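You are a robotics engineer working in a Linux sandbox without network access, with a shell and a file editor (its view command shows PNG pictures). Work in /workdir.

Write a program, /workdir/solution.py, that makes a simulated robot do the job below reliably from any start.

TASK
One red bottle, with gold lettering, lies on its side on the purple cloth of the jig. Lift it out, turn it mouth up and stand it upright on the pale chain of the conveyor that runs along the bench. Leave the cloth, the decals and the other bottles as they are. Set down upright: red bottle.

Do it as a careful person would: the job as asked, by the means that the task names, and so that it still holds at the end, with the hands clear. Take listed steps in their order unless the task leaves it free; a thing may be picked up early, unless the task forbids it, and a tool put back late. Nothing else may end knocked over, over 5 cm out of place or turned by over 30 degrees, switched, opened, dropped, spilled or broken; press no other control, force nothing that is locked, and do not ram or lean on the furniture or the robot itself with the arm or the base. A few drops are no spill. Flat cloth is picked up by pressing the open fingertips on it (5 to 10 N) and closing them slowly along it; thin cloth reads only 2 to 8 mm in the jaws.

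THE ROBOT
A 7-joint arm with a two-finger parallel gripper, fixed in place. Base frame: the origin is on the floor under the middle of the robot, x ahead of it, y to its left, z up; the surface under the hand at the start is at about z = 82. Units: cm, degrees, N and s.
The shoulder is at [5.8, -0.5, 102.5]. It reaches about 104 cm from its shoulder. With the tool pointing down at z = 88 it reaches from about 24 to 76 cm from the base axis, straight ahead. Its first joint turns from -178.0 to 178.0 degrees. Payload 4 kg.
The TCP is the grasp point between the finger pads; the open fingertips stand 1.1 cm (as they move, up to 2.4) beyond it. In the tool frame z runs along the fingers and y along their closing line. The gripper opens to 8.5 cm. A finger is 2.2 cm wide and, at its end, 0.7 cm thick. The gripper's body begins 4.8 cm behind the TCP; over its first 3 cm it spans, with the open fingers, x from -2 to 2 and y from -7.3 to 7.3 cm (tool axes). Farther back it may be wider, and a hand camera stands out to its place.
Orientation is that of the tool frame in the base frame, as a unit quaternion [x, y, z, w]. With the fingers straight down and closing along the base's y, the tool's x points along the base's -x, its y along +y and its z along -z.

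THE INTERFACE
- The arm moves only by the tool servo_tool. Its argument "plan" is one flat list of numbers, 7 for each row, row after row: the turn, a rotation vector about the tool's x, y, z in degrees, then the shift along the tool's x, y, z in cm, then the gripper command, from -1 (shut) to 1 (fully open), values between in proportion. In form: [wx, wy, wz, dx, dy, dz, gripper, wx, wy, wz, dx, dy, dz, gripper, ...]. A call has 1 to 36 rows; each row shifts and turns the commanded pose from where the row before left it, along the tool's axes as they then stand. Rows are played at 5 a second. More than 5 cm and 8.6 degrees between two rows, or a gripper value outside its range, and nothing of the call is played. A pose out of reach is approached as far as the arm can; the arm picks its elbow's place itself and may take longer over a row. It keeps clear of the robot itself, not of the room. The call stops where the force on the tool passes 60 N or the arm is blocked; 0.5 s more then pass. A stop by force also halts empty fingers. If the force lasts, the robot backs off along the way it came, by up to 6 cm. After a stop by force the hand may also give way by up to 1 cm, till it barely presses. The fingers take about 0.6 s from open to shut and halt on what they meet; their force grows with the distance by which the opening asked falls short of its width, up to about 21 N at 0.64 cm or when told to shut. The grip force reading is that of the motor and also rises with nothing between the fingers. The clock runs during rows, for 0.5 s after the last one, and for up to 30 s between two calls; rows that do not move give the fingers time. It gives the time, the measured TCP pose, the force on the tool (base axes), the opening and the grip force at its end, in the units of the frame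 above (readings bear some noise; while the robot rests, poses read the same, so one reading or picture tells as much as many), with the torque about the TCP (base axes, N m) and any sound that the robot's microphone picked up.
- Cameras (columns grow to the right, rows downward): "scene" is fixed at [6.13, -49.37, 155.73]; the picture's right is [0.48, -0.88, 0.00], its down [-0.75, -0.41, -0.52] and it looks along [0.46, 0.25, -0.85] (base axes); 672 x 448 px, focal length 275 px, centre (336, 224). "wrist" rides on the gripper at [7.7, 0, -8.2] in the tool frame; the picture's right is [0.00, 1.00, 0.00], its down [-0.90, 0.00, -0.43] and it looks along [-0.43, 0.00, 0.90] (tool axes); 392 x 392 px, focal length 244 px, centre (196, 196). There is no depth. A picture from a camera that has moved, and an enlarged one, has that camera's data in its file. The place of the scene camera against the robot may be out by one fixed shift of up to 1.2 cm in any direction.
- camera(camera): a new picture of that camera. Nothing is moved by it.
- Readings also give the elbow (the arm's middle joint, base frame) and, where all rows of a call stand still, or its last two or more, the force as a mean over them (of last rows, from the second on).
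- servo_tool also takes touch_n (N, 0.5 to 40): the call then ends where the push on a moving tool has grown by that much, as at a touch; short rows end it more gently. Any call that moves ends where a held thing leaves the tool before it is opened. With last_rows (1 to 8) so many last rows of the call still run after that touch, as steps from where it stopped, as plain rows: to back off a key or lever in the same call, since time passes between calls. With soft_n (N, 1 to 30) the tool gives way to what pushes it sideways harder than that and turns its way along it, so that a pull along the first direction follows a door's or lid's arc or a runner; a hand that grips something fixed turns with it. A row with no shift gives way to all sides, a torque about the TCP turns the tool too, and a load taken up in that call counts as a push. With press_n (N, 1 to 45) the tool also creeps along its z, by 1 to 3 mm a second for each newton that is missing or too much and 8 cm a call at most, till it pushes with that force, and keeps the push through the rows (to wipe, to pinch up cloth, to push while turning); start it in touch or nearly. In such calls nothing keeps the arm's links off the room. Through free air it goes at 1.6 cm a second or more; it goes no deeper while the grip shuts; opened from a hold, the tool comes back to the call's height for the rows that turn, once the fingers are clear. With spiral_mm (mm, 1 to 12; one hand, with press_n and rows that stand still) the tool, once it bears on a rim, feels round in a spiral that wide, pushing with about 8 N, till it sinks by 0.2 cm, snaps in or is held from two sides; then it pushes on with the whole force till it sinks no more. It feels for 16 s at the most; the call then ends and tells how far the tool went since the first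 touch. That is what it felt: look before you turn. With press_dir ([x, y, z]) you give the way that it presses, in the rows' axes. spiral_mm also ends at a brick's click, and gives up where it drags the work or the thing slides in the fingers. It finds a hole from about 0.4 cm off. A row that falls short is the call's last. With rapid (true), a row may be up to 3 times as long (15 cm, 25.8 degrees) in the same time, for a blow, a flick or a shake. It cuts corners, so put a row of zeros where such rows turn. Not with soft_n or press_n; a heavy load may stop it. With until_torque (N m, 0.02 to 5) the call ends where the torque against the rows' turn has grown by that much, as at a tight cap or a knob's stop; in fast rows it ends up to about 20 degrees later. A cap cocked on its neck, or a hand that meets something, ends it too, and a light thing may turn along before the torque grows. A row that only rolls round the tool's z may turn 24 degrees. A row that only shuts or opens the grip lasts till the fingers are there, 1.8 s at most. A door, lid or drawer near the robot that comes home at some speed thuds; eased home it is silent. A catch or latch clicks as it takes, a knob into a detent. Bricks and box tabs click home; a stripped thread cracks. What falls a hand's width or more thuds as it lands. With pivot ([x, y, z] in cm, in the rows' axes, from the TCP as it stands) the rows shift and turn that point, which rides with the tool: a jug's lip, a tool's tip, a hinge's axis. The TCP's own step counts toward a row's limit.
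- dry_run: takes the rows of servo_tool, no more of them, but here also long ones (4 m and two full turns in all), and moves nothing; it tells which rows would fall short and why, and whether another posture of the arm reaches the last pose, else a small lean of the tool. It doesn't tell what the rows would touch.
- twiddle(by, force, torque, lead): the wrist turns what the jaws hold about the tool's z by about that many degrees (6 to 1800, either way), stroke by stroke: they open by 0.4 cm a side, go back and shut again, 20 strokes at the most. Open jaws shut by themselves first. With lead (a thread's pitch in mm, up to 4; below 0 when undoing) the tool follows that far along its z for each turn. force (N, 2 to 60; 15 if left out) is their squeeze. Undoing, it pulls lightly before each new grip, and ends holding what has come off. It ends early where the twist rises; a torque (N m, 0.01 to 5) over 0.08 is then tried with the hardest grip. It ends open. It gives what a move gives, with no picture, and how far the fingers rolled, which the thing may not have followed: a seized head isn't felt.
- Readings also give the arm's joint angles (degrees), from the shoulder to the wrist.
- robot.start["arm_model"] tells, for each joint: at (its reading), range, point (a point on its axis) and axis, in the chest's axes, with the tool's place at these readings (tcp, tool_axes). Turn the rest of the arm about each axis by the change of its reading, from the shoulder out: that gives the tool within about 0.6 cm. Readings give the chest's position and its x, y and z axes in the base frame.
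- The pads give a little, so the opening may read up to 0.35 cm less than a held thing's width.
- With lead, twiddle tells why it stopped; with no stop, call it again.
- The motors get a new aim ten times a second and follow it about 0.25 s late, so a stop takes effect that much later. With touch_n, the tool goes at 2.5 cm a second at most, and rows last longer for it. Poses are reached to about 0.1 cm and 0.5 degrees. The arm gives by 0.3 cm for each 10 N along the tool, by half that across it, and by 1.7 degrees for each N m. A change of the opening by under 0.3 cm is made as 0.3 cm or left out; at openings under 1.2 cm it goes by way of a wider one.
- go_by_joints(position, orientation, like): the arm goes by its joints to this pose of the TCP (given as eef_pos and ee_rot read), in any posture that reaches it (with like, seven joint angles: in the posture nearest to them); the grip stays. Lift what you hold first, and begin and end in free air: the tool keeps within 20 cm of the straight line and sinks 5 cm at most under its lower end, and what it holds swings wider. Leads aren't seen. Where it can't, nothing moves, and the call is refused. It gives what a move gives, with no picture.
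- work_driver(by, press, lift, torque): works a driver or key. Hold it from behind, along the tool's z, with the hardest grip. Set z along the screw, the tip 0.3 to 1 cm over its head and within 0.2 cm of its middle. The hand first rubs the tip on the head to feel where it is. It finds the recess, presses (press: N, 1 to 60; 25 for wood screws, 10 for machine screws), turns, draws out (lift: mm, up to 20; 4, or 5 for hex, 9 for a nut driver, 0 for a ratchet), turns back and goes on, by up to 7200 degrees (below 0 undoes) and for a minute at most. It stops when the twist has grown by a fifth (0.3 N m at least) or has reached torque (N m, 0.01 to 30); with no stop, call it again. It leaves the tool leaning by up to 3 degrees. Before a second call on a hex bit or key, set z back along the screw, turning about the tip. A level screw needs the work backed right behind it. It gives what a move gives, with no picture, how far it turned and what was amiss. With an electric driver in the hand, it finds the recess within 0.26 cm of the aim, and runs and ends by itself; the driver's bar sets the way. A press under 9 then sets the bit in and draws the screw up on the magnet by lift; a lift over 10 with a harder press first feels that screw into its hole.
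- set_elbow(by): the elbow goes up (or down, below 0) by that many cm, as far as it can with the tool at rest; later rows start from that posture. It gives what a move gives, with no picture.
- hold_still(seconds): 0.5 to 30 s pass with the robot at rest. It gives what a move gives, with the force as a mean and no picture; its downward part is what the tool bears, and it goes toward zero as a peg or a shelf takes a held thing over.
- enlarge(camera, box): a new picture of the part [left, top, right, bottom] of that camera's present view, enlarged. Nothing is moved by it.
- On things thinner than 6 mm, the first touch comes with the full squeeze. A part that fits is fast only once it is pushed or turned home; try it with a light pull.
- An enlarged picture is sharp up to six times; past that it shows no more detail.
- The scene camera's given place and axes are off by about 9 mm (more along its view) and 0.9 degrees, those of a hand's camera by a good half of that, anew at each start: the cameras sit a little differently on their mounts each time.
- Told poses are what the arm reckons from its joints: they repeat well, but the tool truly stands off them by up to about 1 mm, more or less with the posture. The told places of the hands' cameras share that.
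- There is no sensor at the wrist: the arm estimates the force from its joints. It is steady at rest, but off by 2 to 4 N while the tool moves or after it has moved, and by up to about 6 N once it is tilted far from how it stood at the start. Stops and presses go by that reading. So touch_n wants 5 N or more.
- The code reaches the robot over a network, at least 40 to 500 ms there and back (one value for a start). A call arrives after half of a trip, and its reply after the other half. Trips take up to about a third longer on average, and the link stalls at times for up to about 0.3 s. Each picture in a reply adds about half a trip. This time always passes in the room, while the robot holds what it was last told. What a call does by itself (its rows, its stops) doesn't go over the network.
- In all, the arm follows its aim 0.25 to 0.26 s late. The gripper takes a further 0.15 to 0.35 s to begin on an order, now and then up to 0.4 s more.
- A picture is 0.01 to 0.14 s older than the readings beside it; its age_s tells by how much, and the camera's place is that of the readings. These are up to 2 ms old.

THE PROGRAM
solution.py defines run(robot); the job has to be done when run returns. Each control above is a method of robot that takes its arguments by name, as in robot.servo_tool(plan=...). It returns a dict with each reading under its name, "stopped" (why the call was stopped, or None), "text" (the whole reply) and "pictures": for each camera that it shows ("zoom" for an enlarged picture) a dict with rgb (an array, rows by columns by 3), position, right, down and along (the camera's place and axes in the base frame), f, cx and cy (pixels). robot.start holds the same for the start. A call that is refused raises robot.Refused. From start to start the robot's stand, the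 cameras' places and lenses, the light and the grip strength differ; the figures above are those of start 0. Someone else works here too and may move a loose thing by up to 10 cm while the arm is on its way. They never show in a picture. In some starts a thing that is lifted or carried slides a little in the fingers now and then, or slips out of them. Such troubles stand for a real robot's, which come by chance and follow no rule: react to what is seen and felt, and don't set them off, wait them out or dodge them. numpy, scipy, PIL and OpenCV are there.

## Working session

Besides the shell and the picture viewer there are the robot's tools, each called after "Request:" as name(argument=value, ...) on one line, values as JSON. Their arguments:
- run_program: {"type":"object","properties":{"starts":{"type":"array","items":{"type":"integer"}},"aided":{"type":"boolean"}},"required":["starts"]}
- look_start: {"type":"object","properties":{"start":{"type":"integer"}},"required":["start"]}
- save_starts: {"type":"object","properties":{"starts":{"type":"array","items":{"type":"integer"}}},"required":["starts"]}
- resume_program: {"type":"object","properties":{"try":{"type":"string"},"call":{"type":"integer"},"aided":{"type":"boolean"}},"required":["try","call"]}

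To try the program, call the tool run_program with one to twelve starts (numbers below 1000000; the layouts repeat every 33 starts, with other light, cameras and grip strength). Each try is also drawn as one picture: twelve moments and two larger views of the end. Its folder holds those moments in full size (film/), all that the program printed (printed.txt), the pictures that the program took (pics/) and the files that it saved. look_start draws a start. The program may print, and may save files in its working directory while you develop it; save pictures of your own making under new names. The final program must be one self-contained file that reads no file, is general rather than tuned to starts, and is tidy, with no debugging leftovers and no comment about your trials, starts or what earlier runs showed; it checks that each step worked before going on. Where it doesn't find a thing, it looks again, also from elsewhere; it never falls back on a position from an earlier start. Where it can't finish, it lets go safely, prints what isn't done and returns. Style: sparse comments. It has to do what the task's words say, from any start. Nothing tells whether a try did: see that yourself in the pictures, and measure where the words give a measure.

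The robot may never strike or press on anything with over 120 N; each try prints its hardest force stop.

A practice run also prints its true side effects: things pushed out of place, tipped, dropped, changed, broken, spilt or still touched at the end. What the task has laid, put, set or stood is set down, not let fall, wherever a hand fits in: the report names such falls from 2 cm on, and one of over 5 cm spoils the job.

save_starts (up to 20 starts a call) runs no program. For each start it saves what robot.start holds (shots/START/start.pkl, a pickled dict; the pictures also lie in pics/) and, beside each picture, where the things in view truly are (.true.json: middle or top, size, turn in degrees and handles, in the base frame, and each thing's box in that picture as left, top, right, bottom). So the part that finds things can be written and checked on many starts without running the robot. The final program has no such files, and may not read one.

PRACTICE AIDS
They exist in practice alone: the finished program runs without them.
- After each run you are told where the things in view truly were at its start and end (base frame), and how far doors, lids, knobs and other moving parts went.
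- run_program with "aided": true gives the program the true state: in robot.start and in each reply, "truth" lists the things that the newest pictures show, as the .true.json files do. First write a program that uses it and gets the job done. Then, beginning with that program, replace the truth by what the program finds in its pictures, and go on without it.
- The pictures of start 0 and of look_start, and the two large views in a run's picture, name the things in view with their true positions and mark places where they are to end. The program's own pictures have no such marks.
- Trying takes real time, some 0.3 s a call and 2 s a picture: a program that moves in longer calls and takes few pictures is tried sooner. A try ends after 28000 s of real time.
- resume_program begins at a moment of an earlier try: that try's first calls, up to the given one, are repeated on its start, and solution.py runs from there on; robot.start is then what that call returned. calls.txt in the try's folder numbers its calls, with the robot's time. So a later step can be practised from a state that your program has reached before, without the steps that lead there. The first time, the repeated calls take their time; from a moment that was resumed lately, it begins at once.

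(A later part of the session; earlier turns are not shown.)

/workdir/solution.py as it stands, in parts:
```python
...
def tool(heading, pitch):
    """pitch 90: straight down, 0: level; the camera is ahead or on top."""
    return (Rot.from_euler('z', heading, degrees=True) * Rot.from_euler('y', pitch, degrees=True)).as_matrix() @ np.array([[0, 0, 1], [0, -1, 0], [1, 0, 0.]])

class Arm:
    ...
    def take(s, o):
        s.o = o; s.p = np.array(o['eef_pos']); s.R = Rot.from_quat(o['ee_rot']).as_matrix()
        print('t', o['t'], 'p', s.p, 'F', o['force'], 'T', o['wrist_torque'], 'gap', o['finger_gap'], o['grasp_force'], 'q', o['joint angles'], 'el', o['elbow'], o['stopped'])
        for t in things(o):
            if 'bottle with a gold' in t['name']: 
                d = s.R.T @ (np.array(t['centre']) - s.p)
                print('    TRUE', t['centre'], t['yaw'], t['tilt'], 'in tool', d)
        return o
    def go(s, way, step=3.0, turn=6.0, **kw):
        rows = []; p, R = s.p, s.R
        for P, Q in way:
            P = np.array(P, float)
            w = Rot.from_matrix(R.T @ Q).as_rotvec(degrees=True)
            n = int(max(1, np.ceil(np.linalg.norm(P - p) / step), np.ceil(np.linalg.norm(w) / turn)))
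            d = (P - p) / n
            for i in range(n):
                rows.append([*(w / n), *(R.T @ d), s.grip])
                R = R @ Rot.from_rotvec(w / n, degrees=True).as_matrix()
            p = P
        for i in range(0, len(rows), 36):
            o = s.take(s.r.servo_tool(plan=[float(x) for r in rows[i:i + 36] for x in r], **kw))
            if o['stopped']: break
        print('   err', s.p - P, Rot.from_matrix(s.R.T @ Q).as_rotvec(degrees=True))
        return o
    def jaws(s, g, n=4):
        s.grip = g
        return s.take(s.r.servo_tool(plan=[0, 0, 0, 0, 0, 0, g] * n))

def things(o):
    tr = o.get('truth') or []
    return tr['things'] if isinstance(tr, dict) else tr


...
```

View /workdir/tmp/a.png

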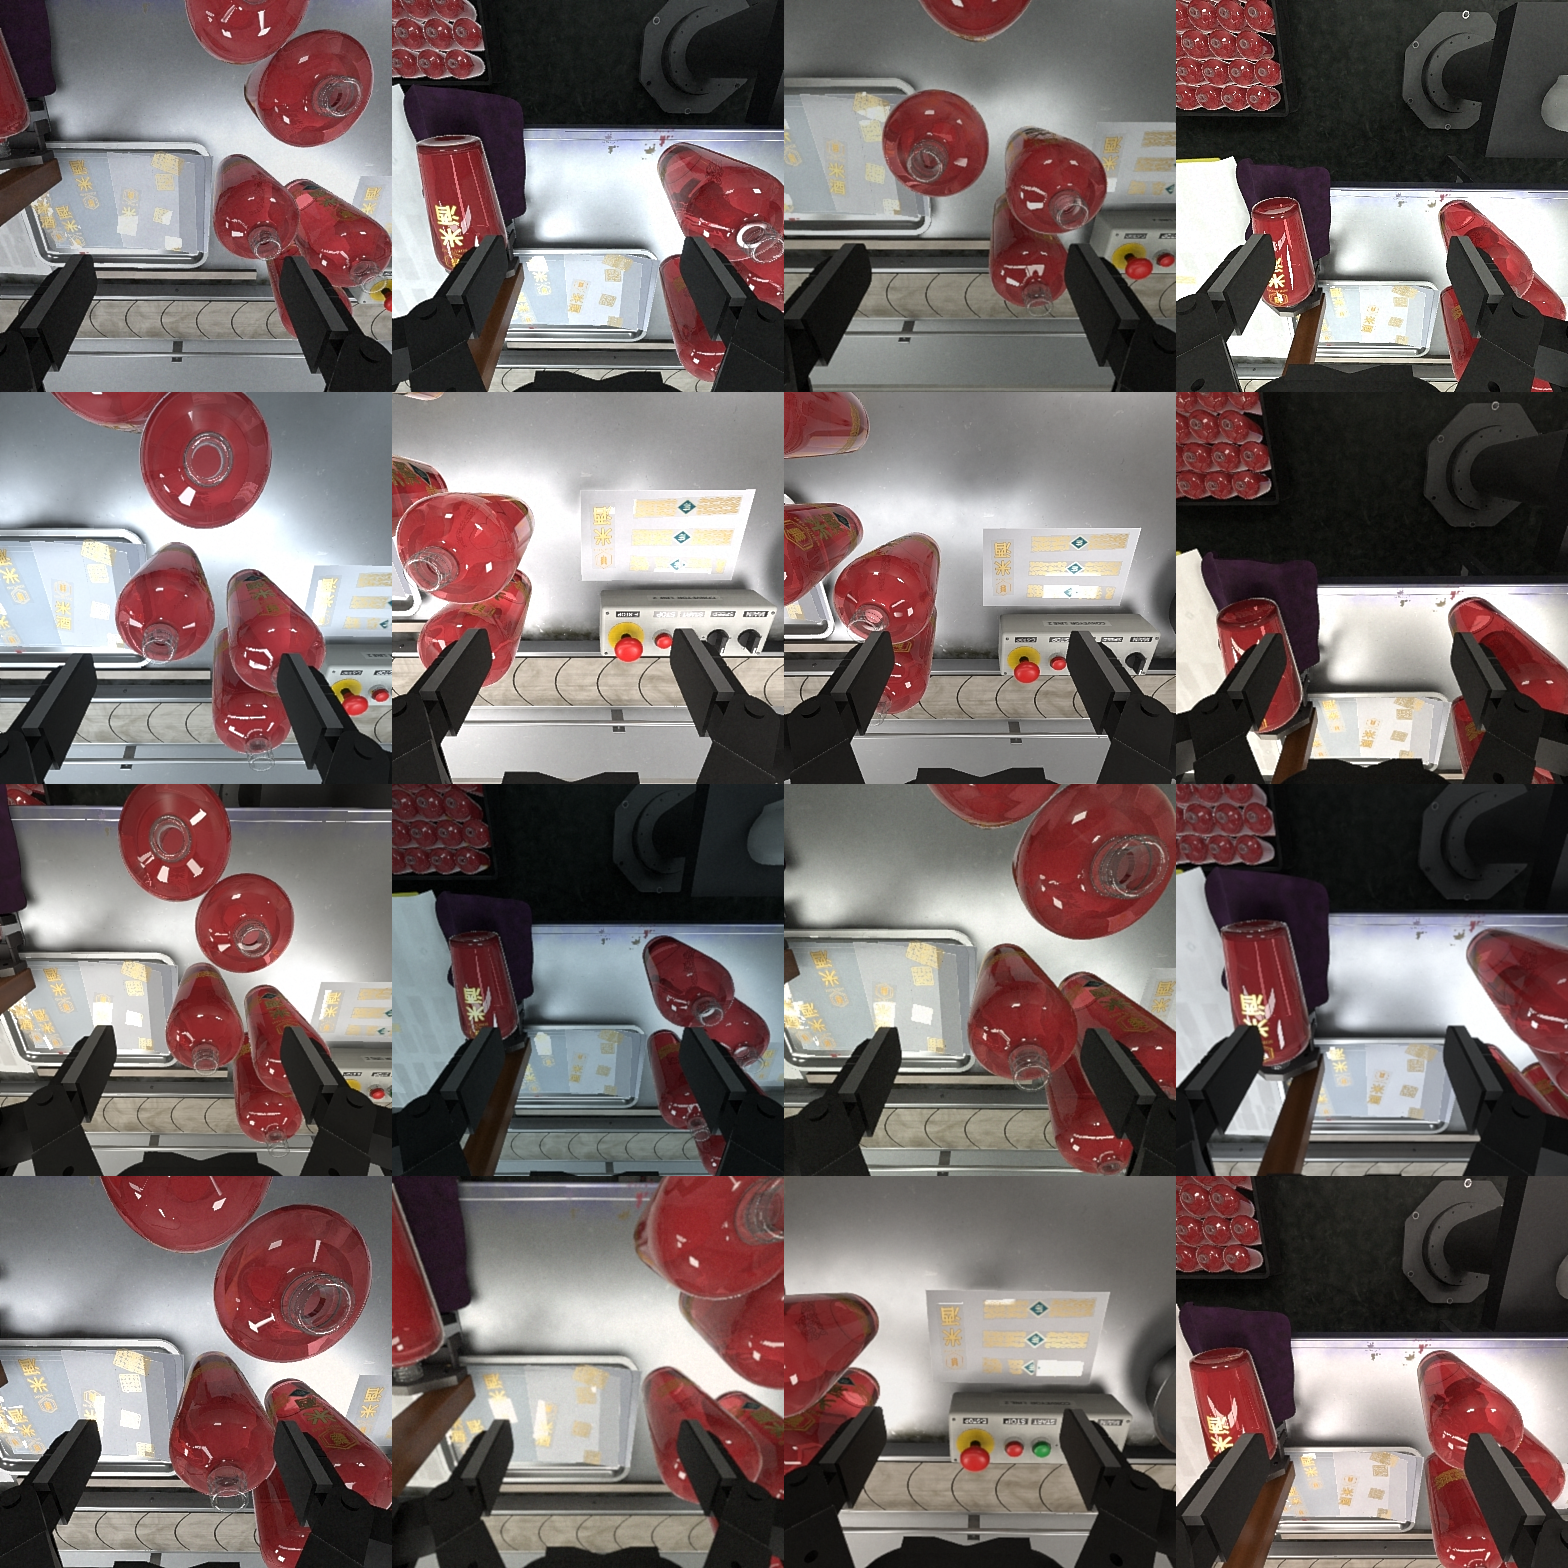

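View /workdir/tmp/b.png

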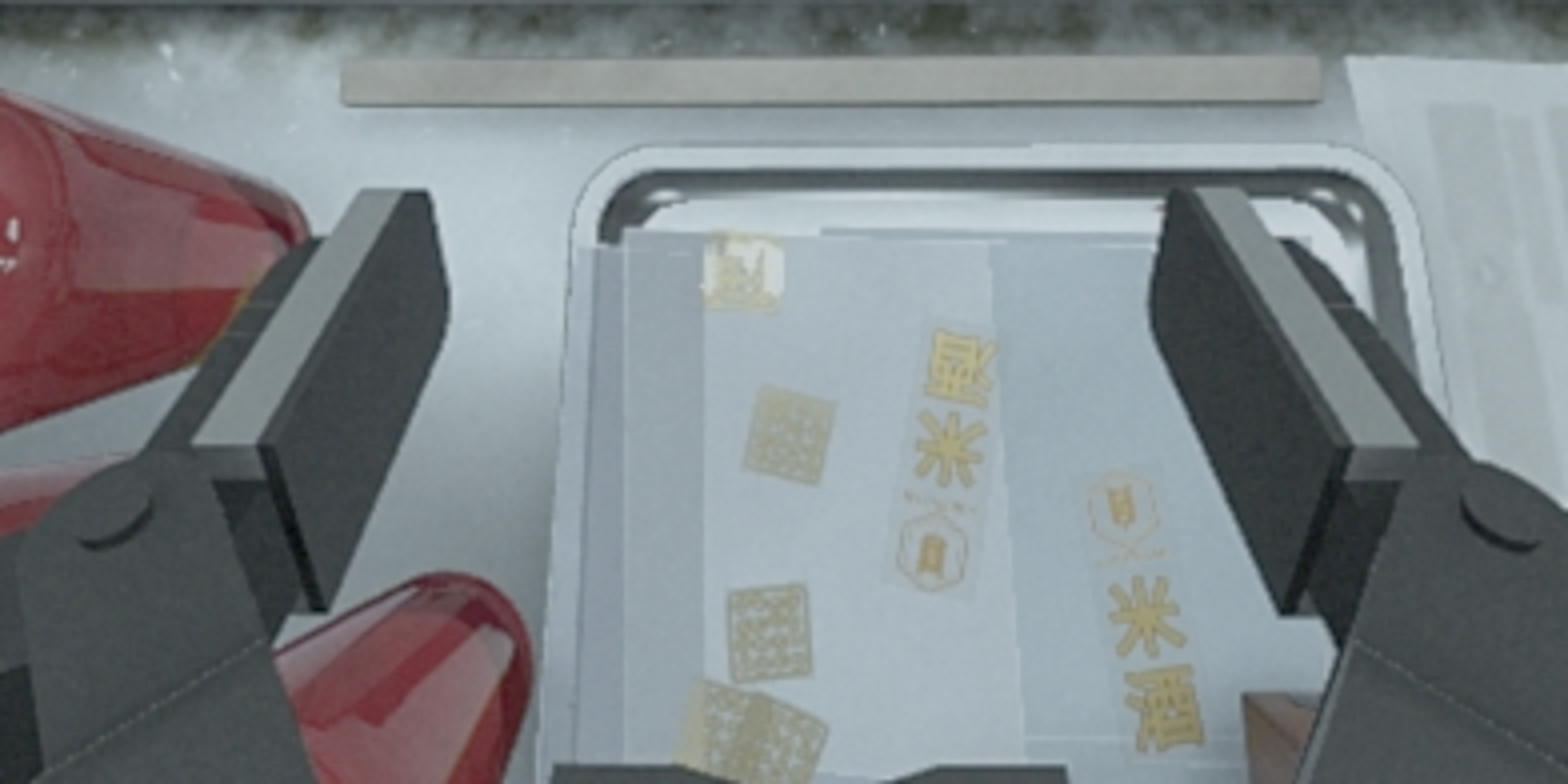

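```bash
cd /workdir; python3 - <<'EOF'
s=open('lib.txt').read()
s=s.replace("        print('   err', s.p - P, Rot.from_matrix(s.R.T @ Q).as_rotvec(degrees=True))\n","")
s=s.replace("""        print('t', o['t'], 'p', s.p,""","""        LOG.append({k: v for k, v in o.items() if k != 'pictures'}); pickle.dump(LOG, open('log.pkl', 'wb'))
        if QUIET: return o
        print('t', o['t'], 'p', s.p,""")
s='import pickle\nLOG = []; QUIET = True\n'+s
open('lib.txt','w').write(s)
s+='''
def bottle(o):
    b = [t for t in things(o) if 'bottle with a gold' in t['name']]
    return b[0] if b else None
VIEWS = {}
def look(a, name, cam='wrist'):
    o = a.r.camera(camera=cam)
    VIEWS[name] = dict(o['pictures'][cam], p=a.p, R=a.R, truth=things(o), gap=a.o['finger_gap'])
    pickle.dump(VIEWS, open('views.pkl', 'wb'))
    LOG.append({'name': name, 'truth': o.get('truth')})
    return o
def polar(r, az, z):
    return np.array([6 + r * np.cos(np.radians(az)), r * np.sin(np.radians(az)), z])
def run(robot):
    a = Arm(robot)
    VIEWS['start'] = robot.start
    c = np.array(bottle(robot.start)['centre']); off = c - [30.7, -50.7, 88.5]
    az = np.degrees(np.arctan2(c[1], c[0] - 6))
    az0 = np.degrees(np.arctan2(a.p[1], a.p[0] - 6))
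    a.go([(polar(33, az0, 114), a.R), (polar(33, (az0 + az + 15) / 2, 115), tool(-125, 85)), (polar(32, az + 15, 116), tool(az, 50))], turn=8); look(a, 'v1')
    a.go([(polar(36, az + 50, 116), tool(az + 25, 52))], turn=8); look(a, 'v2')
    a.go([(np.array([48, -24, 114]) + off, tool(-10, 40))], turn=8); look(a, 'v3')
    a.go([(np.array([58, -33, 110]) + off, tool(-15, 42))], turn=8); look(a, 'v4')
    a.go([(np.array([30, -28, 114]) + off, tool(-15, 60)), (np.array([18, -40, 110]) + off, tool(-1, 75)), (np.array([22, -50.6, 106]) + off, tool(-1, 80))], turn=8); o = look(a, 'v5')
    for k in range(3):
        b = bottle(o); c = np.array(b['centre']); h = b['yaw'] + 90
        ax = np.array([np.cos(np.radians(h)), np.sin(np.radians(h)), 0])
        g = c - 8.4 * ax
        a.go([(g + [0, 0, 9], tool(h, 90))]); o = look(a, 'v6')
        if np.linalg.norm(bottle(o)['centre'] - c) < 0.3: break
        print('moved', bottle(o))
    a.go([(g + [0, 0, 0], tool(h, 90))], step=0.5, touch_n=8)
    a.go([(g + 2.2 * ax, tool(h, 90))], step=0.3, touch_n=8)
    a.go([(g + 2.2 * ax + [0, 0, -2], tool(h, 90))], step=0.15, touch_n=6); look(a, 'h0')
    a.jaws(-1); look(a, 'h1')
    a.go([(a.p + [-0.3, 0, 1.5], a.R), (a.p + [-1, 0, 5], a.R)], step=0.7); look(a, 'h2')
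    if a.o['finger_gap'] < 6: print('lost 1'); look(a, 'lost', 'scene'); return
    a.go([(np.array([20, -50.6, 99]) + off, tool(0, 55)), (np.array([22, -48, 109]) + off, tool(-5, 15))], turn=4); look(a, 'h3')
    if a.o['finger_gap'] < 6: print('lost 2'); look(a, 'lost', 'scene'); return
    a.go([(np.array([28, -31, 110]) + off, tool(-10, 8)), (np.array([58, -32, 110]) + off, tool(-15, 5)), (np.array([78.5, -40.5, 100]) + off, tool(-15, 5))], turn=4); look(a, 'h4')
    if a.o['finger_gap'] < 6: print('lost 3'); look(a, 'lost', 'scene'); return
    a.go([(np.array([79.5, -40.8, 92]) + off, tool(-15, 5))], step=1.5); look(a, 'h5')
    for i in range(5):
        a.go([(a.p + [0, 0, -3], tool(-15, 5))], step=0.25, touch_n=8)
        if a.o['force'][2] > 4: break
    look(a, 'h6')
    print('q', a.o['joint angles'], bottle(a.o))
    a.jaws(1); look(a, 'h7')
    a.go([(a.p - 7 * a.R[:, 2], a.R)], step=0.7); look(a, 'e0')
    a.go([(a.p - 10 * a.R[:, 2] + [0, 0, 18], tool(-15, 15))]); look(a, 'e1')
    print('end', bottle(a.o))
'''
open('solution.py','w').write(s)
EOF
```

```text
(no output)
```

Request:
run_program(starts=[0,1,2,3,4,5], aided=true)

```text
start 0: the program ran to its end; ended at 77 s after 38 calls; force stops 0; side effects: none; picture: runs/006_start0/film.png
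truly, at the start (base frame, cm): red bottle with a gold name middle [30.7, -50.7, 88.5], turned -91.0 degrees; conveyor chain middle [78.5, -16.5, 84.4], turned -90.0 degrees; red bottle with a crooked band middle [45.8, -16.9, 92.4], turned -150.0 degrees; banded red bottle middle [32.5, -13.3, 92.4], turned 82.0 degrees; banded red bottle middle [25.3, -19.9, 92.4], turned 88.0 degrees; laser switch middle [38.5, -46.9, 130.3], turned to 25.0 degrees (shut -25.0, open 25.0); banded red bottle middle [50.0, -5.5, 92.4], turned -80.0 degrees; square gold decal middle [44.1, -27.4, 82.9], its own corners [[43.1, -25.4, 83.3], [42.1, -28.4, 82.7], [45.2, -29.3, 82.6], [46.1, -26.3, 83.1]], 100% lying open; square gold decal middle [43.5, -29.3, 82.7], its own corners [[42.7, -27.2, 82.9], [41.4, -30.1, 82.6], [44.4, -31.4, 82.5], [45.7, -28.5, 82.8]], 100% lying open; square gold decal middle [47.3, -29.0, 82.7], its own corners [[45.6, -27.5, 82.9], [45.8, -30.7, 82.6], [49.0, -30.5, 82.6], [48.8, -27.3, 82.9]], 100% lying open; clear film sheet middle [51.4, -27.7, 83.0], its own corners [[42.2, -21.0, 84.2], [42.2, -34.7, 82.5], [60.0, -33.6, 82.5], [61.2, -21.4, 84.1]], 100% lying open; clear film sheet middle [52.2, -30.8, 82.8], its own corners [[43.6, -24.0, 83.6], [42.1, -38.3, 82.5], [61.2, -37.8, 82.5], [61.8, -23.3, 83.7]], 100% lying open; square gold decal middle [54.0, -29.8, 82.6], its own corners [[52.8, -27.9, 82.8], [52.1, -31.0, 82.6], [55.2, -31.7, 82.5], [55.9, -28.6, 82.7]], 100% lying open; banded red bottle middle [60.5, -7.0, 92.4], turned -110.0 degrees; laser cord middle [52.4, -44.9, 139.8]; gold name decal middle [53.4, -35.9, 82.5], its own corners [[57.8, -38.6, 82.5], [58.5, -35.1, 82.5], [48.9, -33.1, 82.5], [48.2, -36.6, 82.5]], 100%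 lying open
truly, at the end (base frame, cm): red bottle with a gold name middle [79.0, -40.6, 95.8], turned -104.0 degrees; conveyor chain middle [78.5, -16.5, 84.4], turned -90.0 degrees; square gold decal middle [60.1, -28.0, 82.8], its own corners [[58.6, -26.3, 83.1], [58.4, -29.4, 82.6], [61.6, -29.6, 82.6], [61.8, -26.5, 83.0]], 100% lying open; gold name decal middle [53.4, -35.9, 82.5], its own corners [[57.8, -38.6, 82.5], [58.5, -35.1, 82.5], [48.9, -33.1, 82.5], [48.2, -36.6, 82.5]], 100% lying open; steel decal tray middle [52.6, -37.9, 82.9], turned -90.0 degrees; square gold decal middle [54.0, -29.8, 82.6], its own corners [[52.8, -27.9, 82.8], [52.1, -31.0, 82.6], [55.2, -31.7, 82.5], [55.9, -28.6, 82.7]], 100% lying open; tray liner middle [52.5, -40.4, 82.5], its own corners [[43.9, -31.0, 82.5], [43.8, -49.2, 82.5], [61.0, -50.3, 82.4], [61.4, -31.1, 82.4]], 100% lying open; clear film sheet middle [52.2, -30.8, 82.8], its own corners [[43.6, -24.0, 83.6], [42.1, -38.3, 82.5], [61.2, -37.8, 82.5], [61.8, -23.3, 83.7]], 100% lying open; tray liner middle [51.9, -40.6, 82.4], its own corners [[43.0, -31.0, 82.4], [43.0, -49.6, 82.4], [60.5, -50.6, 82.4], [60.9, -31.0, 82.4]], 100% lying open; tray liner middle [51.9, -40.8, 82.4], its own corners [[42.0, -31.0, 82.4], [42.0, -50.0, 82.4], [61.5, -51.0, 82.4], [61.9, -31.0, 82.4]], 100% lying open; clear film sheet middle [51.4, -27.7, 83.0], its own corners [[42.2, -21.0, 84.2], [42.2, -34.7, 82.5], [60.0, -33.6, 82.5], [61.2, -21.4, 84.1]], 100% lying open; gold name decal middle [55.5, -50.9, 82.5], its own corners [[50.2, -50.5, 82.5], [51.3, -53.9, 82.9], [60.6, -51.3, 82.4], [59.7, -47.8, 82.6]], 100% lying open; gold name decal middle [48.0, -42.9, 82.5], its own corners [[42.9, -41.8, 82.4], [43.4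, -45.3, 82.5], [53.1, -44.0, 82.5], [52.6, -40.4, 82.5]], 100% lying open; red bottle with a crooked band middle [45.8, -16.9, 92.4], turned -150.0 degrees; square gold decal middle [47.3, -29.0, 82.7], its own corners [[45.6, -27.5, 82.9], [45.8, -30.7, 82.6], [49.0, -30.5, 82.6], [48.8, -27.3, 82.9]], 100% lying open; gold name decal middle [52.4, -50.9, 82.6], its own corners [[57.2, -53.0, 82.8], [57.4, -49.4, 82.6], [47.6, -48.8, 82.5], [47.4, -52.4, 82.7]], 100% lying open
truly, parts that move: laser switch turns from -25 (shut) to 25 (open) degrees: 25 at the start, 25 to 25 on the way, 25 at the end
q [109.5, -87.6, 113.8, 84.1, 24.7, -31.2, 52.9] {'name': 'red bottle with a gold name', 'centre': [79.3, -40.7, 96.0], 'size': [9.7, 9.7, 20.8], 'yaw': -104.0, 'tilt': 4, 'foot_top_z': [85.3, 106.8]}
end {'name': 'red bottle with a gold name', 'centre': [79.0, -40.6, 95.8], 'size': [9.7, 9.7, 20.8], 'yaw': -104.0, 'tilt': 0, 'foot_top_z': [85.4, 106.2]}

start 1: the program ran to its end; ended at 32 s after 21 calls; force stops 0; side effects: work bottle is still touched; picture: runs/006_start1/film.png
truly, at the start (base frame, cm): red bottle with a gold name middle [25.7, -60.7, 88.5], turned -91.0 degrees; conveyor chain middle [73.5, -26.5, 84.4], turned -90.0 degrees; banded red bottle middle [20.3, -29.9, 92.4], turned 88.0 degrees; banded red bottle middle [27.5, -23.3, 92.4], turned 82.0 degrees; laser switch middle [33.5, -56.9, 130.3], turned to 25.0 degrees (shut -25.0, open 25.0); purple cloth middle [19.2, -61.3, 84.3], its own corners [[11.8, -53.6, 81.4], [10.2, -67.9, 82.2], [26.3, -69.9, 82.7], [28.3, -54.2, 83.4]], 85% lying open; red bottle with a crooked band middle [40.8, -26.9, 92.4], turned -150.0 degrees; square gold decal middle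 [38.5, -39.3, 82.7], its own corners [[37.7, -37.2, 82.9], [36.4, -40.1, 82.6], [39.4, -41.4, 82.5], [40.7, -38.5, 82.8]], 100% lying open; square gold decal middle [39.1, -37.4, 82.9], its own corners [[38.1, -35.4, 83.3], [37.1, -38.4, 82.7], [40.2, -39.3, 82.6], [41.1, -36.3, 83.1]], 100% lying open; square gold decal middle [42.3, -39.0, 82.7], its own corners [[40.6, -37.5, 82.9], [40.8, -40.7, 82.6], [44.0, -40.5, 82.6], [43.8, -37.3, 82.9]], 100% lying open; gold name decal middle [43.0, -52.9, 82.5], its own corners [[37.9, -51.8, 82.4], [38.4, -55.3, 82.5], [48.1, -54.0, 82.5], [47.6, -50.4, 82.5]], 100% lying open; clear film sheet middle [46.4, -37.7, 83.0], its own corners [[37.2, -31.0, 84.2], [37.2, -44.7, 82.5], [55.0, -43.6, 82.5], [56.2, -31.4, 84.1]], 100% lying open; gold name decal middle [41.1, -60.9, 82.5], its own corners [[36.4, -58.5, 82.5], [36.0, -62.0, 82.9], [45.6, -63.3, 82.6], [46.2, -59.8, 82.5]], 100% lying open; clear film sheet middle [47.2, -40.8, 82.8], its own corners [[38.6, -34.0, 83.6], [37.1, -48.3, 82.5], [56.2, -47.8, 82.5], [56.8, -33.3, 83.7]], 100% lying open; tray liner middle [46.9, -50.6, 82.4], its own corners [[38.0, -41.0, 82.4], [38.0, -59.6, 82.4], [55.5, -60.6, 82.4], [55.9, -41.0, 82.4]], 100% lying open; tray liner middle [46.9, -50.8, 82.4], its own corners [[37.0, -41.0, 82.4], [37.0, -60.0, 82.4], [56.5, -61.0, 82.4], [56.9, -41.0, 82.4]], 100% lying open
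truly, at the end (base frame, cm): red bottle with a gold name middle [24.6, -60.7, 88.6], turned -91.0 degrees; conveyor chain middle [73.5, -26.5, 84.4], turned -90.0 degrees; purple cloth middle [19.2, -61.3, 84.2], its own corners [[11.8, -53.7, 81.4], [10.3, -67.9, 82.1], [26.3, -69.9, 82.6], [28.3, -54.1, 83.4]], 85% lying open; yellow backing board middle [20.5, -81.6, 82.3], turned -90.0 degrees; banded red bottle middle [20.3, -29.9, 92.4], turned 88.0 degrees; spare release sheet middle [36.7, -82.8, 82.2], its own corners [[10.2, -70.5, 82.3], [14.0, -98.7, 82.3], [61.9, -100.9, 82.0], [63.9, -63.6, 82.0]], 100% lying open; used release sheet middle [36.5, -83.4, 82.2], its own corners [[9.3, -69.1, 82.2], [14.6, -99.9, 82.3], [61.9, -102.1, 82.0], [64.0, -64.9, 82.0]], 100% lying open; steel decal tray middle [47.6, -47.9, 82.9], turned -90.0 degrees; red backing board middle [16.2, -95.1, 82.1], turned -90.0 degrees; clear film sheet middle [47.2, -40.8, 82.8], its own corners [[38.6, -34.0, 83.6], [37.1, -48.3, 82.5], [56.2, -47.8, 82.5], [56.8, -33.3, 83.7]], 100% lying open; gold band decal middle [36.5, -90.9, 82.2], its own corners [[35.8, -83.3, 82.2], [34.6, -98.3, 82.4], [37.2, -98.5, 82.2], [38.4, -83.5, 82.1]], 100% lying open; clear film sheet middle [46.4, -37.7, 83.0], its own corners [[37.2, -31.0, 84.2], [37.2, -44.7, 82.5], [55.0, -43.6, 82.5], [56.2, -31.4, 84.1]], 100% lying open; laser switch middle [33.5, -56.9, 130.3], turned to 25.0 degrees (shut -25.0, open 25.0); red bottle with a crooked band middle [40.8, -26.9, 92.4], turned -150.0 degrees
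truly, parts that move: laser switch turns from -25 (shut) to 25 (open) degrees: 25 at the start, 25 to 25 on the way, 25 at the end; emergency stop slides from 0 (shut) to 9 (open) mm: 0 at the start, 0 to 0 on the way, 0 at the end; red stop key slides from 0 (shut) to 6 (open) mm: -0 at the start, -0 to -0 on the way, -0 at the end
lost 1

start 2: the program ran to its end; ended at 75 s after 38 calls; force stops 0; side effects: none; picture: runs/006_start2/film.png
truly, at the start (base frame, cm): red bottle with a gold name middle [25.7, -55.7, 88.5], turned -91.0 degrees; conveyor chain middle [73.5, -21.5, 84.4], turned -90.0 degrees; red bottle with a crooked band middle [40.8, -21.9, 92.4], turned -150.0 degrees; banded red bottle middle [45.0, -10.5, 92.4], turned -80.0 degrees; banded red bottle middle [27.5, -18.3, 92.4], turned 82.0 degrees; banded red bottle middle [55.5, -12.0, 92.4], turned -110.0 degrees; banded red bottle middle [20.3, -24.9, 92.4], turned 88.0 degrees; square gold decal middle [39.1, -32.4, 82.9], its own corners [[38.1, -30.4, 83.3], [37.1, -33.4, 82.7], [40.2, -34.3, 82.6], [41.1, -31.3, 83.1]], 100% lying open; clear film sheet middle [46.4, -32.7, 83.0], its own corners [[37.2, -26.0, 84.2], [37.2, -39.7, 82.5], [55.0, -38.6, 82.5], [56.2, -26.4, 84.1]], 100% lying open; square gold decal middle [42.3, -34.0, 82.7], its own corners [[40.6, -32.5, 82.9], [40.8, -35.7, 82.6], [44.0, -35.5, 82.6], [43.8, -32.3, 82.9]], 100% lying open; square gold decal middle [38.5, -34.3, 82.7], its own corners [[37.7, -32.2, 82.9], [36.4, -35.1, 82.6], [39.4, -36.4, 82.5], [40.7, -33.5, 82.8]], 100% lying open; square gold decal middle [49.0, -34.8, 82.6], its own corners [[47.8, -32.9, 82.8], [47.1, -36.0, 82.6], [50.2, -36.7, 82.5], [50.9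, -33.6, 82.7]], 100% lying open; clear film sheet middle [47.2, -35.8, 82.8], its own corners [[38.6, -29.0, 83.6], [37.1, -43.3, 82.5], [56.2, -42.8, 82.5], [56.8, -28.3, 83.7]], 100% lying open; square gold decal middle [55.1, -33.0, 82.8], its own corners [[53.6, -31.3, 83.1], [53.4, -34.4, 82.6], [56.6, -34.6, 82.6], [56.8, -31.5, 83.0]], 100% lying open; gold name decal middle [47.6, 2.8, 82.0], its own corners [[42.6, 4.3, 82.0], [42.8, 0.7, 82.0], [52.6, 1.2, 82.0], [52.4, 4.8, 82.0]], 100% lying open; emergency stop middle [61.1, 6.2, 90.9], slid to 0.0 (shut 0.0, open 0.9)
truly, at the end (base frame, cm): red bottle with a gold name middle [62.5, -53.1, 87.5], turned -4.0 degrees; conveyor chain middle [73.5, -21.5, 84.4], turned -90.0 degrees; square gold decal middle [55.1, -33.0, 82.8], its own corners [[53.6, -31.3, 83.1], [53.4, -34.5, 82.6], [56.6, -34.7, 82.6], [56.8, -31.5, 83.0]], 100% lying open; gold name decal middle [48.3, -40.9, 82.5], its own corners [[52.7, -43.7, 82.5], [53.4, -40.1, 82.5], [43.9, -38.1, 82.5], [43.1, -41.6, 82.5]], 100% lying open; steel decal tray middle [47.5, -42.8, 82.9], turned -90.0 degrees; square gold decal middle [49.0, -34.8, 82.6], its own corners [[47.8, -32.9, 82.8], [47.0, -35.9, 82.6], [50.1, -36.7, 82.5], [50.9, -33.6, 82.7]], 100% lying open; tray liner middle [47.4, -45.4, 82.5], its own corners [[38.8, -36.0, 82.5], [38.7, -54.2, 82.5], [55.8, -55.3, 82.4], [56.3, -36.1, 82.4]], 100% lying open; clear film sheet middle [47.1, -35.8, 82.8], its own corners [[38.6, -28.9, 83.6], [37.0, -43.2, 82.5], [56.1, -42.9, 82.5], [56.8, -28.4, 83.7]], 100% lying open; tray liner middle [46.8, -45.5, 82.4], its own corners [[38.0, -36.0, 82.4], [37.9, -54.6, 82.4], [55.4, -55.6, 82.4], [55.8, -36.0, 82.4]], 100% lying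 open; tray liner middle [46.8, -45.7, 82.4], its own corners [[37.0, -36.0, 82.4], [36.9, -55.0, 82.4], [56.3, -56.0, 82.4], [56.8, -36.0, 82.4]], 100% lying open; clear film sheet middle [46.3, -32.7, 83.0], its own corners [[37.2, -26.0, 84.2], [37.1, -39.7, 82.5], [55.0, -38.7, 82.5], [56.2, -26.4, 84.1]], 100% lying open; gold name decal middle [50.3, -55.9, 82.5], its own corners [[45.1, -55.4, 82.5], [46.1, -58.8, 82.9], [55.5, -56.3, 82.4], [54.5, -52.8, 82.6]], 100% lying open; gold name decal middle [42.9, -47.9, 82.5], its own corners [[37.8, -46.7, 82.4], [38.3, -50.3, 82.5], [48.0, -49.0, 82.5], [47.5, -45.4, 82.5]], 100% lying open; red bottle with a crooked band middle [40.8, -21.9, 92.4], turned -150.0 degrees; square gold decal middle [42.2, -34.0, 82.7], its own corners [[40.5, -32.5, 82.9], [40.8, -35.7, 82.6], [43.9, -35.5, 82.6], [43.7, -32.3, 82.9]], 100% lying open; gold name decal middle [47.3, -55.9, 82.6], its own corners [[52.0, -58.0, 82.7], [52.3, -54.4, 82.6], [42.5, -53.8, 82.5], [42.3, -57.4, 82.7]], 100% lying open
truly, parts that move: emergency stop slides from 0 (shut) to 9 (open) mm: 0 at the start, 0 to 0 on the way, 0 at the end; laser switch turns from -25 (shut) to 25 (open) degrees: 25 at the start, 25 to 25 on the way, 25 at the end
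q [103.0, -84.6, 118.5, 85.4, 38.4, -29.4, 37.3] {'name': 'red bottle with a gold name', 'centre': [76.3, -46.3, 96.2], 'size': [9.7, 9.7, 20.8], 'yaw': -99.0, 'tilt': 22, 'foot_top_z': [84.5, 107.8]}
end {'name': 'red bottle with a gold name', 'centre': [62.5, -53.1, 87.5], 'size': [9.7, 9.7, 20.8], 'yaw': -4.0, 'tilt': 85, 'foot_top_z': [81.1, 93.9]}

start 3: the program ran to its end; ended at 73 s after 38 calls; force stops 0; side effects: none; picture: runs/006_start3/film.png
truly, at the start (base frame, cm): red bottle with a gold name middle [30.7, -50.7, 88.5], turned -91.0 degrees; conveyor chain middle [78.5, -16.5, 84.4], turned -90.0 degrees; banded red bottle middle [25.3, -19.9, 92.4], turned 88.0 degrees; laser switch middle [38.5, -46.8, 130.3], turned to 25.0 degrees (shut -25.0, open 25.0); purple cloth middle [24.2, -51.3, 84.3], its own corners [[16.8, -43.6, 81.4], [15.2, -57.9, 82.2], [31.3, -59.9, 82.7], [33.3, -44.2, 83.4]], 85% lying open; banded red bottle middle [32.5, -13.3, 92.4], turned 82.0 degrees
truly, at the end (base frame, cm): red bottle with a gold name middle [79.1, -40.6, 95.8], turned -105.0 degrees; conveyor chain middle [78.5, -16.5, 84.4], turned -90.0 degrees; laser plug middle [50.6, -47.1, 128.5], turned 90.0 degrees; gold name decal middle [53.4, -35.9, 82.5], its own corners [[57.8, -38.6, 82.5], [58.5, -35.1, 82.5], [48.9, -33.1, 82.5], [48.2, -36.6, 82.5]], 100% lying open; steel decal tray middle [52.6, -37.9, 82.9], turned -90.0 degrees; tray liner middle [52.5, -40.4, 82.5], its own corners [[43.9, -31.0, 82.5], [43.8, -49.2, 82.5], [61.0, -50.3, 82.4], [61.4, -31.1, 82.4]], 100% lying open; clear film sheet middle [52.2, -30.8, 82.8], its own corners [[43.6, -23.9, 83.6], [42.1, -38.2, 82.5], [61.2, -37.8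, 82.5], [61.8, -23.3, 83.7]], 100% lying open; tray liner middle [51.9, -40.6, 82.4], its own corners [[43.1, -31.0, 82.4], [43.1, -49.6, 82.4], [60.5, -50.6, 82.4], [60.9, -31.0, 82.4]], 100% lying open; tray liner middle [51.9, -40.8, 82.4], its own corners [[42.1, -31.0, 82.4], [42.1, -50.0, 82.4], [61.5, -51.0, 82.4], [61.9, -31.0, 82.4]], 100% lying open; gold name decal middle [56.6, -47.1, 82.5], its own corners [[51.4, -46.2, 82.5], [52.1, -49.8, 82.5], [61.7, -48.0, 82.7], [61.1, -44.5, 82.5]], 100% lying open; clear film sheet middle [51.4, -27.7, 83.0], its own corners [[42.2, -21.0, 84.2], [42.2, -34.7, 82.5], [60.1, -33.6, 82.5], [61.2, -21.4, 84.1]], 100% lying open; gold name decal middle [55.5, -50.9, 82.5], its own corners [[50.3, -50.5, 82.5], [51.4, -53.9, 82.9], [60.7, -51.3, 82.4], [59.7, -47.8, 82.6]], 100% lying open; gold name decal middle [48.0, -42.9, 82.5], its own corners [[42.9, -41.8, 82.4], [43.4, -45.3, 82.5], [53.1, -44.0, 82.5], [52.6, -40.4, 82.5]], 100% lying open; gold name decal middle [52.4, -50.9, 82.6], its own corners [[57.2, -53.0, 82.8], [57.4, -49.4, 82.6], [47.6, -48.8, 82.5], [47.4, -52.4, 82.7]], 100% lying open; square gold decal middle [44.1, -27.4, 82.9], its own corners [[43.1, -25.4, 83.3], [42.1, -28.4, 82.7], [45.2, -29.3, 82.6], [46.1, -26.3, 83.1]], 100% lying open; square gold decal middle [43.6, -29.3, 82.7], its own corners [[42.7, -27.2, 82.9], [41.4, -30.1, 82.6], [44.4, -31.4, 82.5], [45.7, -28.5, 82.8]], 100% lying open
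truly, parts that move: laser switch turns from -25 (shut) to 25 (open) degrees: 25 at the start, 25 to 25 on the way, 25 at the end
q [109.4, -88.2, 112.8, 84.4, 22.8, -31.4, 55.5] {'name': 'red bottle with a gold name', 'centre': [79.3, -40.7, 96.1], 'size': [9.7, 9.7, 20.8], 'yaw': -105.0, 'tilt': 4, 'foot_top_z': [85.3, 106.8]}
end {'name': 'red bottle with a gold name', 'centre': [79.1, -40.6, 95.8], 'size': [9.7, 9.7, 20.8], 'yaw': -105.0, 'tilt': 0, 'foot_top_z': [85.4, 106.2]}

start 4: the program ran to its end; ended at 62 s after 38 calls; force stops 0; side effects: none; picture: runs/006_start4/film.png
truly, at the start (base frame, cm): red bottle with a gold name middle [25.7, -60.7, 88.5], turned -91.0 degrees; conveyor chain middle [73.5, -26.5, 84.4], turned -90.0 degrees; red bottle with a crooked band middle [40.8, -26.9, 92.4], turned -150.0 degrees; banded red bottle middle [27.5, -23.3, 92.4], turned 82.0 degrees; banded red bottle middle [45.0, -15.5, 92.4], turned -80.0 degrees; banded red bottle middle [20.3, -29.9, 92.4], turned 88.0 degrees; banded red bottle middle [55.5, -17.0, 92.4], turned -110.0 degrees; square gold decal middle [39.1, -37.4, 82.9], its own corners [[38.1, -35.4, 83.3], [37.1, -38.4, 82.7], [40.2, -39.3, 82.6], [41.1, -36.3, 83.1]], 100% lying open; square gold decal middle [38.5, -39.3, 82.7], its own corners [[37.7, -37.2, 82.9], [36.4, -40.1, 82.6], [39.4, -41.4, 82.5], [40.7, -38.5, 82.8]], 100% lying open; square gold decal middle [42.3, -39.0, 82.7], its own corners [[40.6, -37.5, 82.9], [40.8, -40.7, 82.6], [44.0, -40.5, 82.6], [43.8, -37.3, 82.9]], 100% lying open; clear film sheet middle [46.4, -37.7, 83.0], its own corners [[37.2, -31.0, 84.2], [37.2, -44.7, 82.5], [55.0, -43.6, 82.5], [56.2, -31.4, 84.1]],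 100% lying open; clear film sheet middle [47.2, -40.8, 82.8], its own corners [[38.6, -34.0, 83.6], [37.1, -48.3, 82.5], [56.2, -47.8, 82.5], [56.8, -33.3, 83.7]], 100% lying open; square gold decal middle [49.0, -39.8, 82.6], its own corners [[47.8, -37.9, 82.8], [47.1, -41.0, 82.6], [50.2, -41.7, 82.5], [50.9, -38.6, 82.7]], 100% lying open; square gold decal middle [55.1, -38.0, 82.8], its own corners [[53.6, -36.3, 83.1], [53.4, -39.4, 82.6], [56.6, -39.6, 82.6], [56.8, -36.5, 83.0]], 100% lying open; gold name decal middle [48.4, -45.9, 82.5], its own corners [[52.8, -48.6, 82.5], [53.5, -45.1, 82.5], [43.9, -43.1, 82.5], [43.2, -46.6, 82.5]], 100% lying open; gold name decal middle [47.6, -2.2, 82.0], its own corners [[42.6, -0.7, 82.0], [42.8, -4.3, 82.0], [52.6, -3.8, 82.0], [52.4, -0.2, 82.0]], 100% lying open
truly, at the end (base frame, cm): red bottle with a gold name middle [73.8, -50.6, 95.8], turned -106.0 degrees; conveyor chain middle [73.5, -26.5, 84.4], turned -90.0 degrees; gold name decal middle [48.4, -45.9, 82.5], its own corners [[52.8, -48.6, 82.5], [53.5, -45.1, 82.5], [43.9, -43.1, 82.5], [43.2, -46.6, 82.5]], 100% lying open; steel decal tray middle [47.6, -47.9, 82.9], turned -90.0 degrees; square gold decal middle [49.0, -39.8, 82.6], its own corners [[47.8, -37.9, 82.8], [47.1, -41.0, 82.6], [50.2, -41.7, 82.5], [50.9, -38.6, 82.7]], 100% lying open; tray liner middle [47.5, -50.4, 82.5], its own corners [[38.8, -41.0, 82.5], [38.8, -59.2, 82.5], [56.0, -60.3, 82.4], [56.4, -41.1, 82.4]], 100% lying open; clear film sheet middle [47.2, -40.8, 82.8], its own corners [[38.6, -34.0, 83.6], [37.1, -48.3, 82.5], [56.2, -47.8, 82.5], [56.8, -33.3, 83.7]], 100% lying open; tray liner middle [46.9, -50.6, 82.4], its own corners [[38.0, -41.0, 82.4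], [38.0, -59.6, 82.4], [55.5, -60.6, 82.4], [55.9, -41.0, 82.4]], 100% lying open; tray liner middle [46.9, -50.8, 82.4], its own corners [[37.0, -41.0, 82.4], [37.0, -60.0, 82.4], [56.5, -61.0, 82.4], [56.9, -41.0, 82.4]], 100% lying open; gold name decal middle [51.6, -57.1, 82.5], its own corners [[46.4, -56.3, 82.5], [47.1, -59.8, 82.5], [56.7, -58.0, 82.7], [56.0, -54.5, 82.5]], 100% lying open; clear film sheet middle [46.4, -37.7, 83.0], its own corners [[37.2, -31.0, 84.2], [37.2, -44.7, 82.5], [55.0, -43.6, 82.5], [56.2, -31.4, 84.1]], 100% lying open; gold name decal middle [50.4, -60.9, 82.5], its own corners [[45.2, -60.5, 82.5], [46.3, -63.9, 82.9], [55.6, -61.3, 82.4], [54.7, -57.8, 82.6]], 100% lying open; gold name decal middle [43.0, -52.9, 82.5], its own corners [[37.9, -51.8, 82.4], [38.4, -55.3, 82.5], [48.1, -54.0, 82.5], [47.6, -50.4, 82.5]], 100% lying open; square gold decal middle [42.3, -39.0, 82.7], its own corners [[40.6, -37.5, 82.9], [40.8, -40.7, 82.6], [44.0, -40.5, 82.6], [43.8, -37.3, 82.9]], 100% lying open; square gold decal middle [39.1, -37.4, 82.9], its own corners [[38.1, -35.4, 83.3], [37.1, -38.4, 82.7], [40.2, -39.3, 82.6], [41.1, -36.3, 83.1]], 100% lying open; square gold decal middle [38.5, -39.3, 82.7], its own corners [[37.7, -37.2, 82.9], [36.4, -40.1, 82.6], [39.4, -41.4, 82.5], [40.7, -38.5, 82.8]], 100% lying open
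truly, parts that move: emergency stop slides from 0 (shut) to 9 (open) mm: 0 at the start, 0 to 0 on the way, 0 at the end
q [99.3, -95.0, 103.7, 77.2, 38.3, -15.6, 51.5] {'name': 'red bottle with a gold name', 'centre': [73.9, -50.6, 95.9], 'size': [9.7, 9.7, 20.8], 'yaw': -105.0, 'tilt': 2, 'foot_top_z': [85.3, 106.5]}
end {'name': 'red bottle with a gold name', 'centre': [73.8, -50.6, 95.8], 'size': [9.7, 9.7, 20.8], 'yaw': -106.0, 'tilt': 0, 'foot_top_z': [85.4, 106.2]}

start 5: the program ran to its end; ended at 116 s after 38 calls; force stops 0; side effects: none; picture: runs/006_start5/film.png
truly, at the start (base frame, cm): red bottle with a gold name middle [25.7, -55.7, 88.5], turned -91.0 degrees; conveyor chain middle [73.5, -21.5, 84.4], turned -90.0 degrees; banded red bottle middle [45.0, -10.5, 92.4], turned -80.0 degrees; banded red bottle middle [55.5, -12.0, 92.4], turned -110.0 degrees; emergency stop middle [61.1, 6.2, 90.9], slid to 0.0 (shut 0.0, open 0.9); red stop key middle [61.1, 11.6, 89.3], slid to -0.0 (shut 0.0, open 0.6); gold name decal middle [47.6, 2.8, 82.0], its own corners [[42.6, 4.3, 82.0], [42.8, 0.7, 82.0], [52.6, 1.2, 82.0], [52.4, 4.8, 82.0]], 100% lying open; red bottle with a crooked band middle [40.8, -21.9, 92.4], turned -150.0 degrees; green start key middle [61.1, 15.4, 89.3], slid to -0.0 (shut 0.0, open 0.6); film with spare decals middle [47.8, 11.5, 82.0], its own corners [[41.1, 23.5, 82.0], [41.0, -0.5, 82.0], [54.5, -0.5, 82.0], [54.6, 23.5, 82.0]], 100% lying open; gold band decal middle [47.6, 14.5, 82.0], its own corners [[46.3, 22.0, 82.0], [46.3, 7.0, 82.0], [48.9, 7.0, 82.0], [48.9, 22.0, 82.0]], 100% lying open; gold band decal middle [43.3, 14.5, 82.0], its own corners [[41.7, 21.9, 82.0], [42.3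, 7.0, 82.0], [44.9, 7.0, 82.0], [44.3, 22.0, 82.0]], 100% lying open; flaked band decal middle [51.9, 14.5, 82.0], its own corners [[50.9, 22.0, 82.0], [50.3, 7.0, 82.0], [52.9, 6.9, 82.0], [53.5, 21.9, 82.0]], 100% lying open; speed dial middle [61.1, 19.7, 89.0], turned to 90.0 degrees (shut 0.0, open 180.0); banded red bottle middle [27.5, -18.3, 92.4], turned 82.0 degrees; conveyor main switch middle [61.1, 24.3, 89.0], turned to 90.0 degrees (shut 0.0, open 90.0)
truly, at the end (base frame, cm): red bottle with a gold name middle [25.7, -55.7, 88.5], turned -91.0 degrees; conveyor chain middle [73.5, -21.5, 84.4], turned -90.0 degrees; banded red bottle middle [27.5, -18.3, 92.4], turned 82.0 degrees; banded red bottle middle [20.3, -24.9, 92.4], turned 88.0 degrees; banded red bottle middle [45.0, -10.5, 92.4], turned -80.0 degrees; red bottle with a crooked band middle [40.8, -21.9, 92.4], turned -150.0 degrees; gold name decal middle [47.6, 2.8, 82.0], its own corners [[42.6, 4.3, 82.0], [42.8, 0.7, 82.0], [52.6, 1.2, 82.0], [52.4, 4.8, 82.0]], 100% lying open; gold band decal middle [43.3, 14.5, 82.0], its own corners [[41.7, 21.9, 82.0], [42.3, 7.0, 82.0], [44.9, 7.0, 82.0], [44.3, 22.0, 82.0]], 100% lying open; banded red bottle middle [55.5, -12.0, 92.4], turned -110.0 degrees; film with spare decals middle [47.8, 11.5, 82.0], its own corners [[41.1, 23.5, 82.0], [41.0, -0.5, 82.0], [54.5, -0.5, 82.0], [54.6, 23.5, 82.0]], 100% lying open; square gold decal middle [39.1, -32.4, 82.9], its own corners [[38.1, -30.4, 83.3], [37.1, -33.4, 82.7], [40.2, -34.3, 82.6], [41.1, -31.3, 83.1]], 100% lying open; gold band decal middle [47.6, 14.5, 82.0], its own corners [[46.3, 22.0, 82.0], [46.3, 7.0, 82.0], [48.9, 7.0, 82.0], [48.9, 22.0, 82.0]], 100% lying open;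 square gold decal middle [38.5, -34.3, 82.7], its own corners [[37.7, -32.2, 82.9], [36.4, -35.1, 82.6], [39.4, -36.4, 82.5], [40.7, -33.5, 82.8]], 100% lying open
truly, parts that move: emergency stop slides from 0 (shut) to 9 (open) mm: 0 at the start, 0 to 0 on the way, 0 at the end; red stop key slides from 0 (shut) to 6 (open) mm: -0 at the start, -0 to -0 on the way, -0 at the end; green start key slides from 0 (shut) to 6 (open) mm: -0 at the start, -0 to -0 on the way, -0 at the end; speed dial turns from 0 (shut) to 180 (open) degrees: 90 at the start, 90 to 90 on the way, 90 at the end; conveyor main switch turns from 0 (shut) to 90 (open) degrees: 90 at the start, 90 to 90 on the way, 90 at the end
lost 1
```

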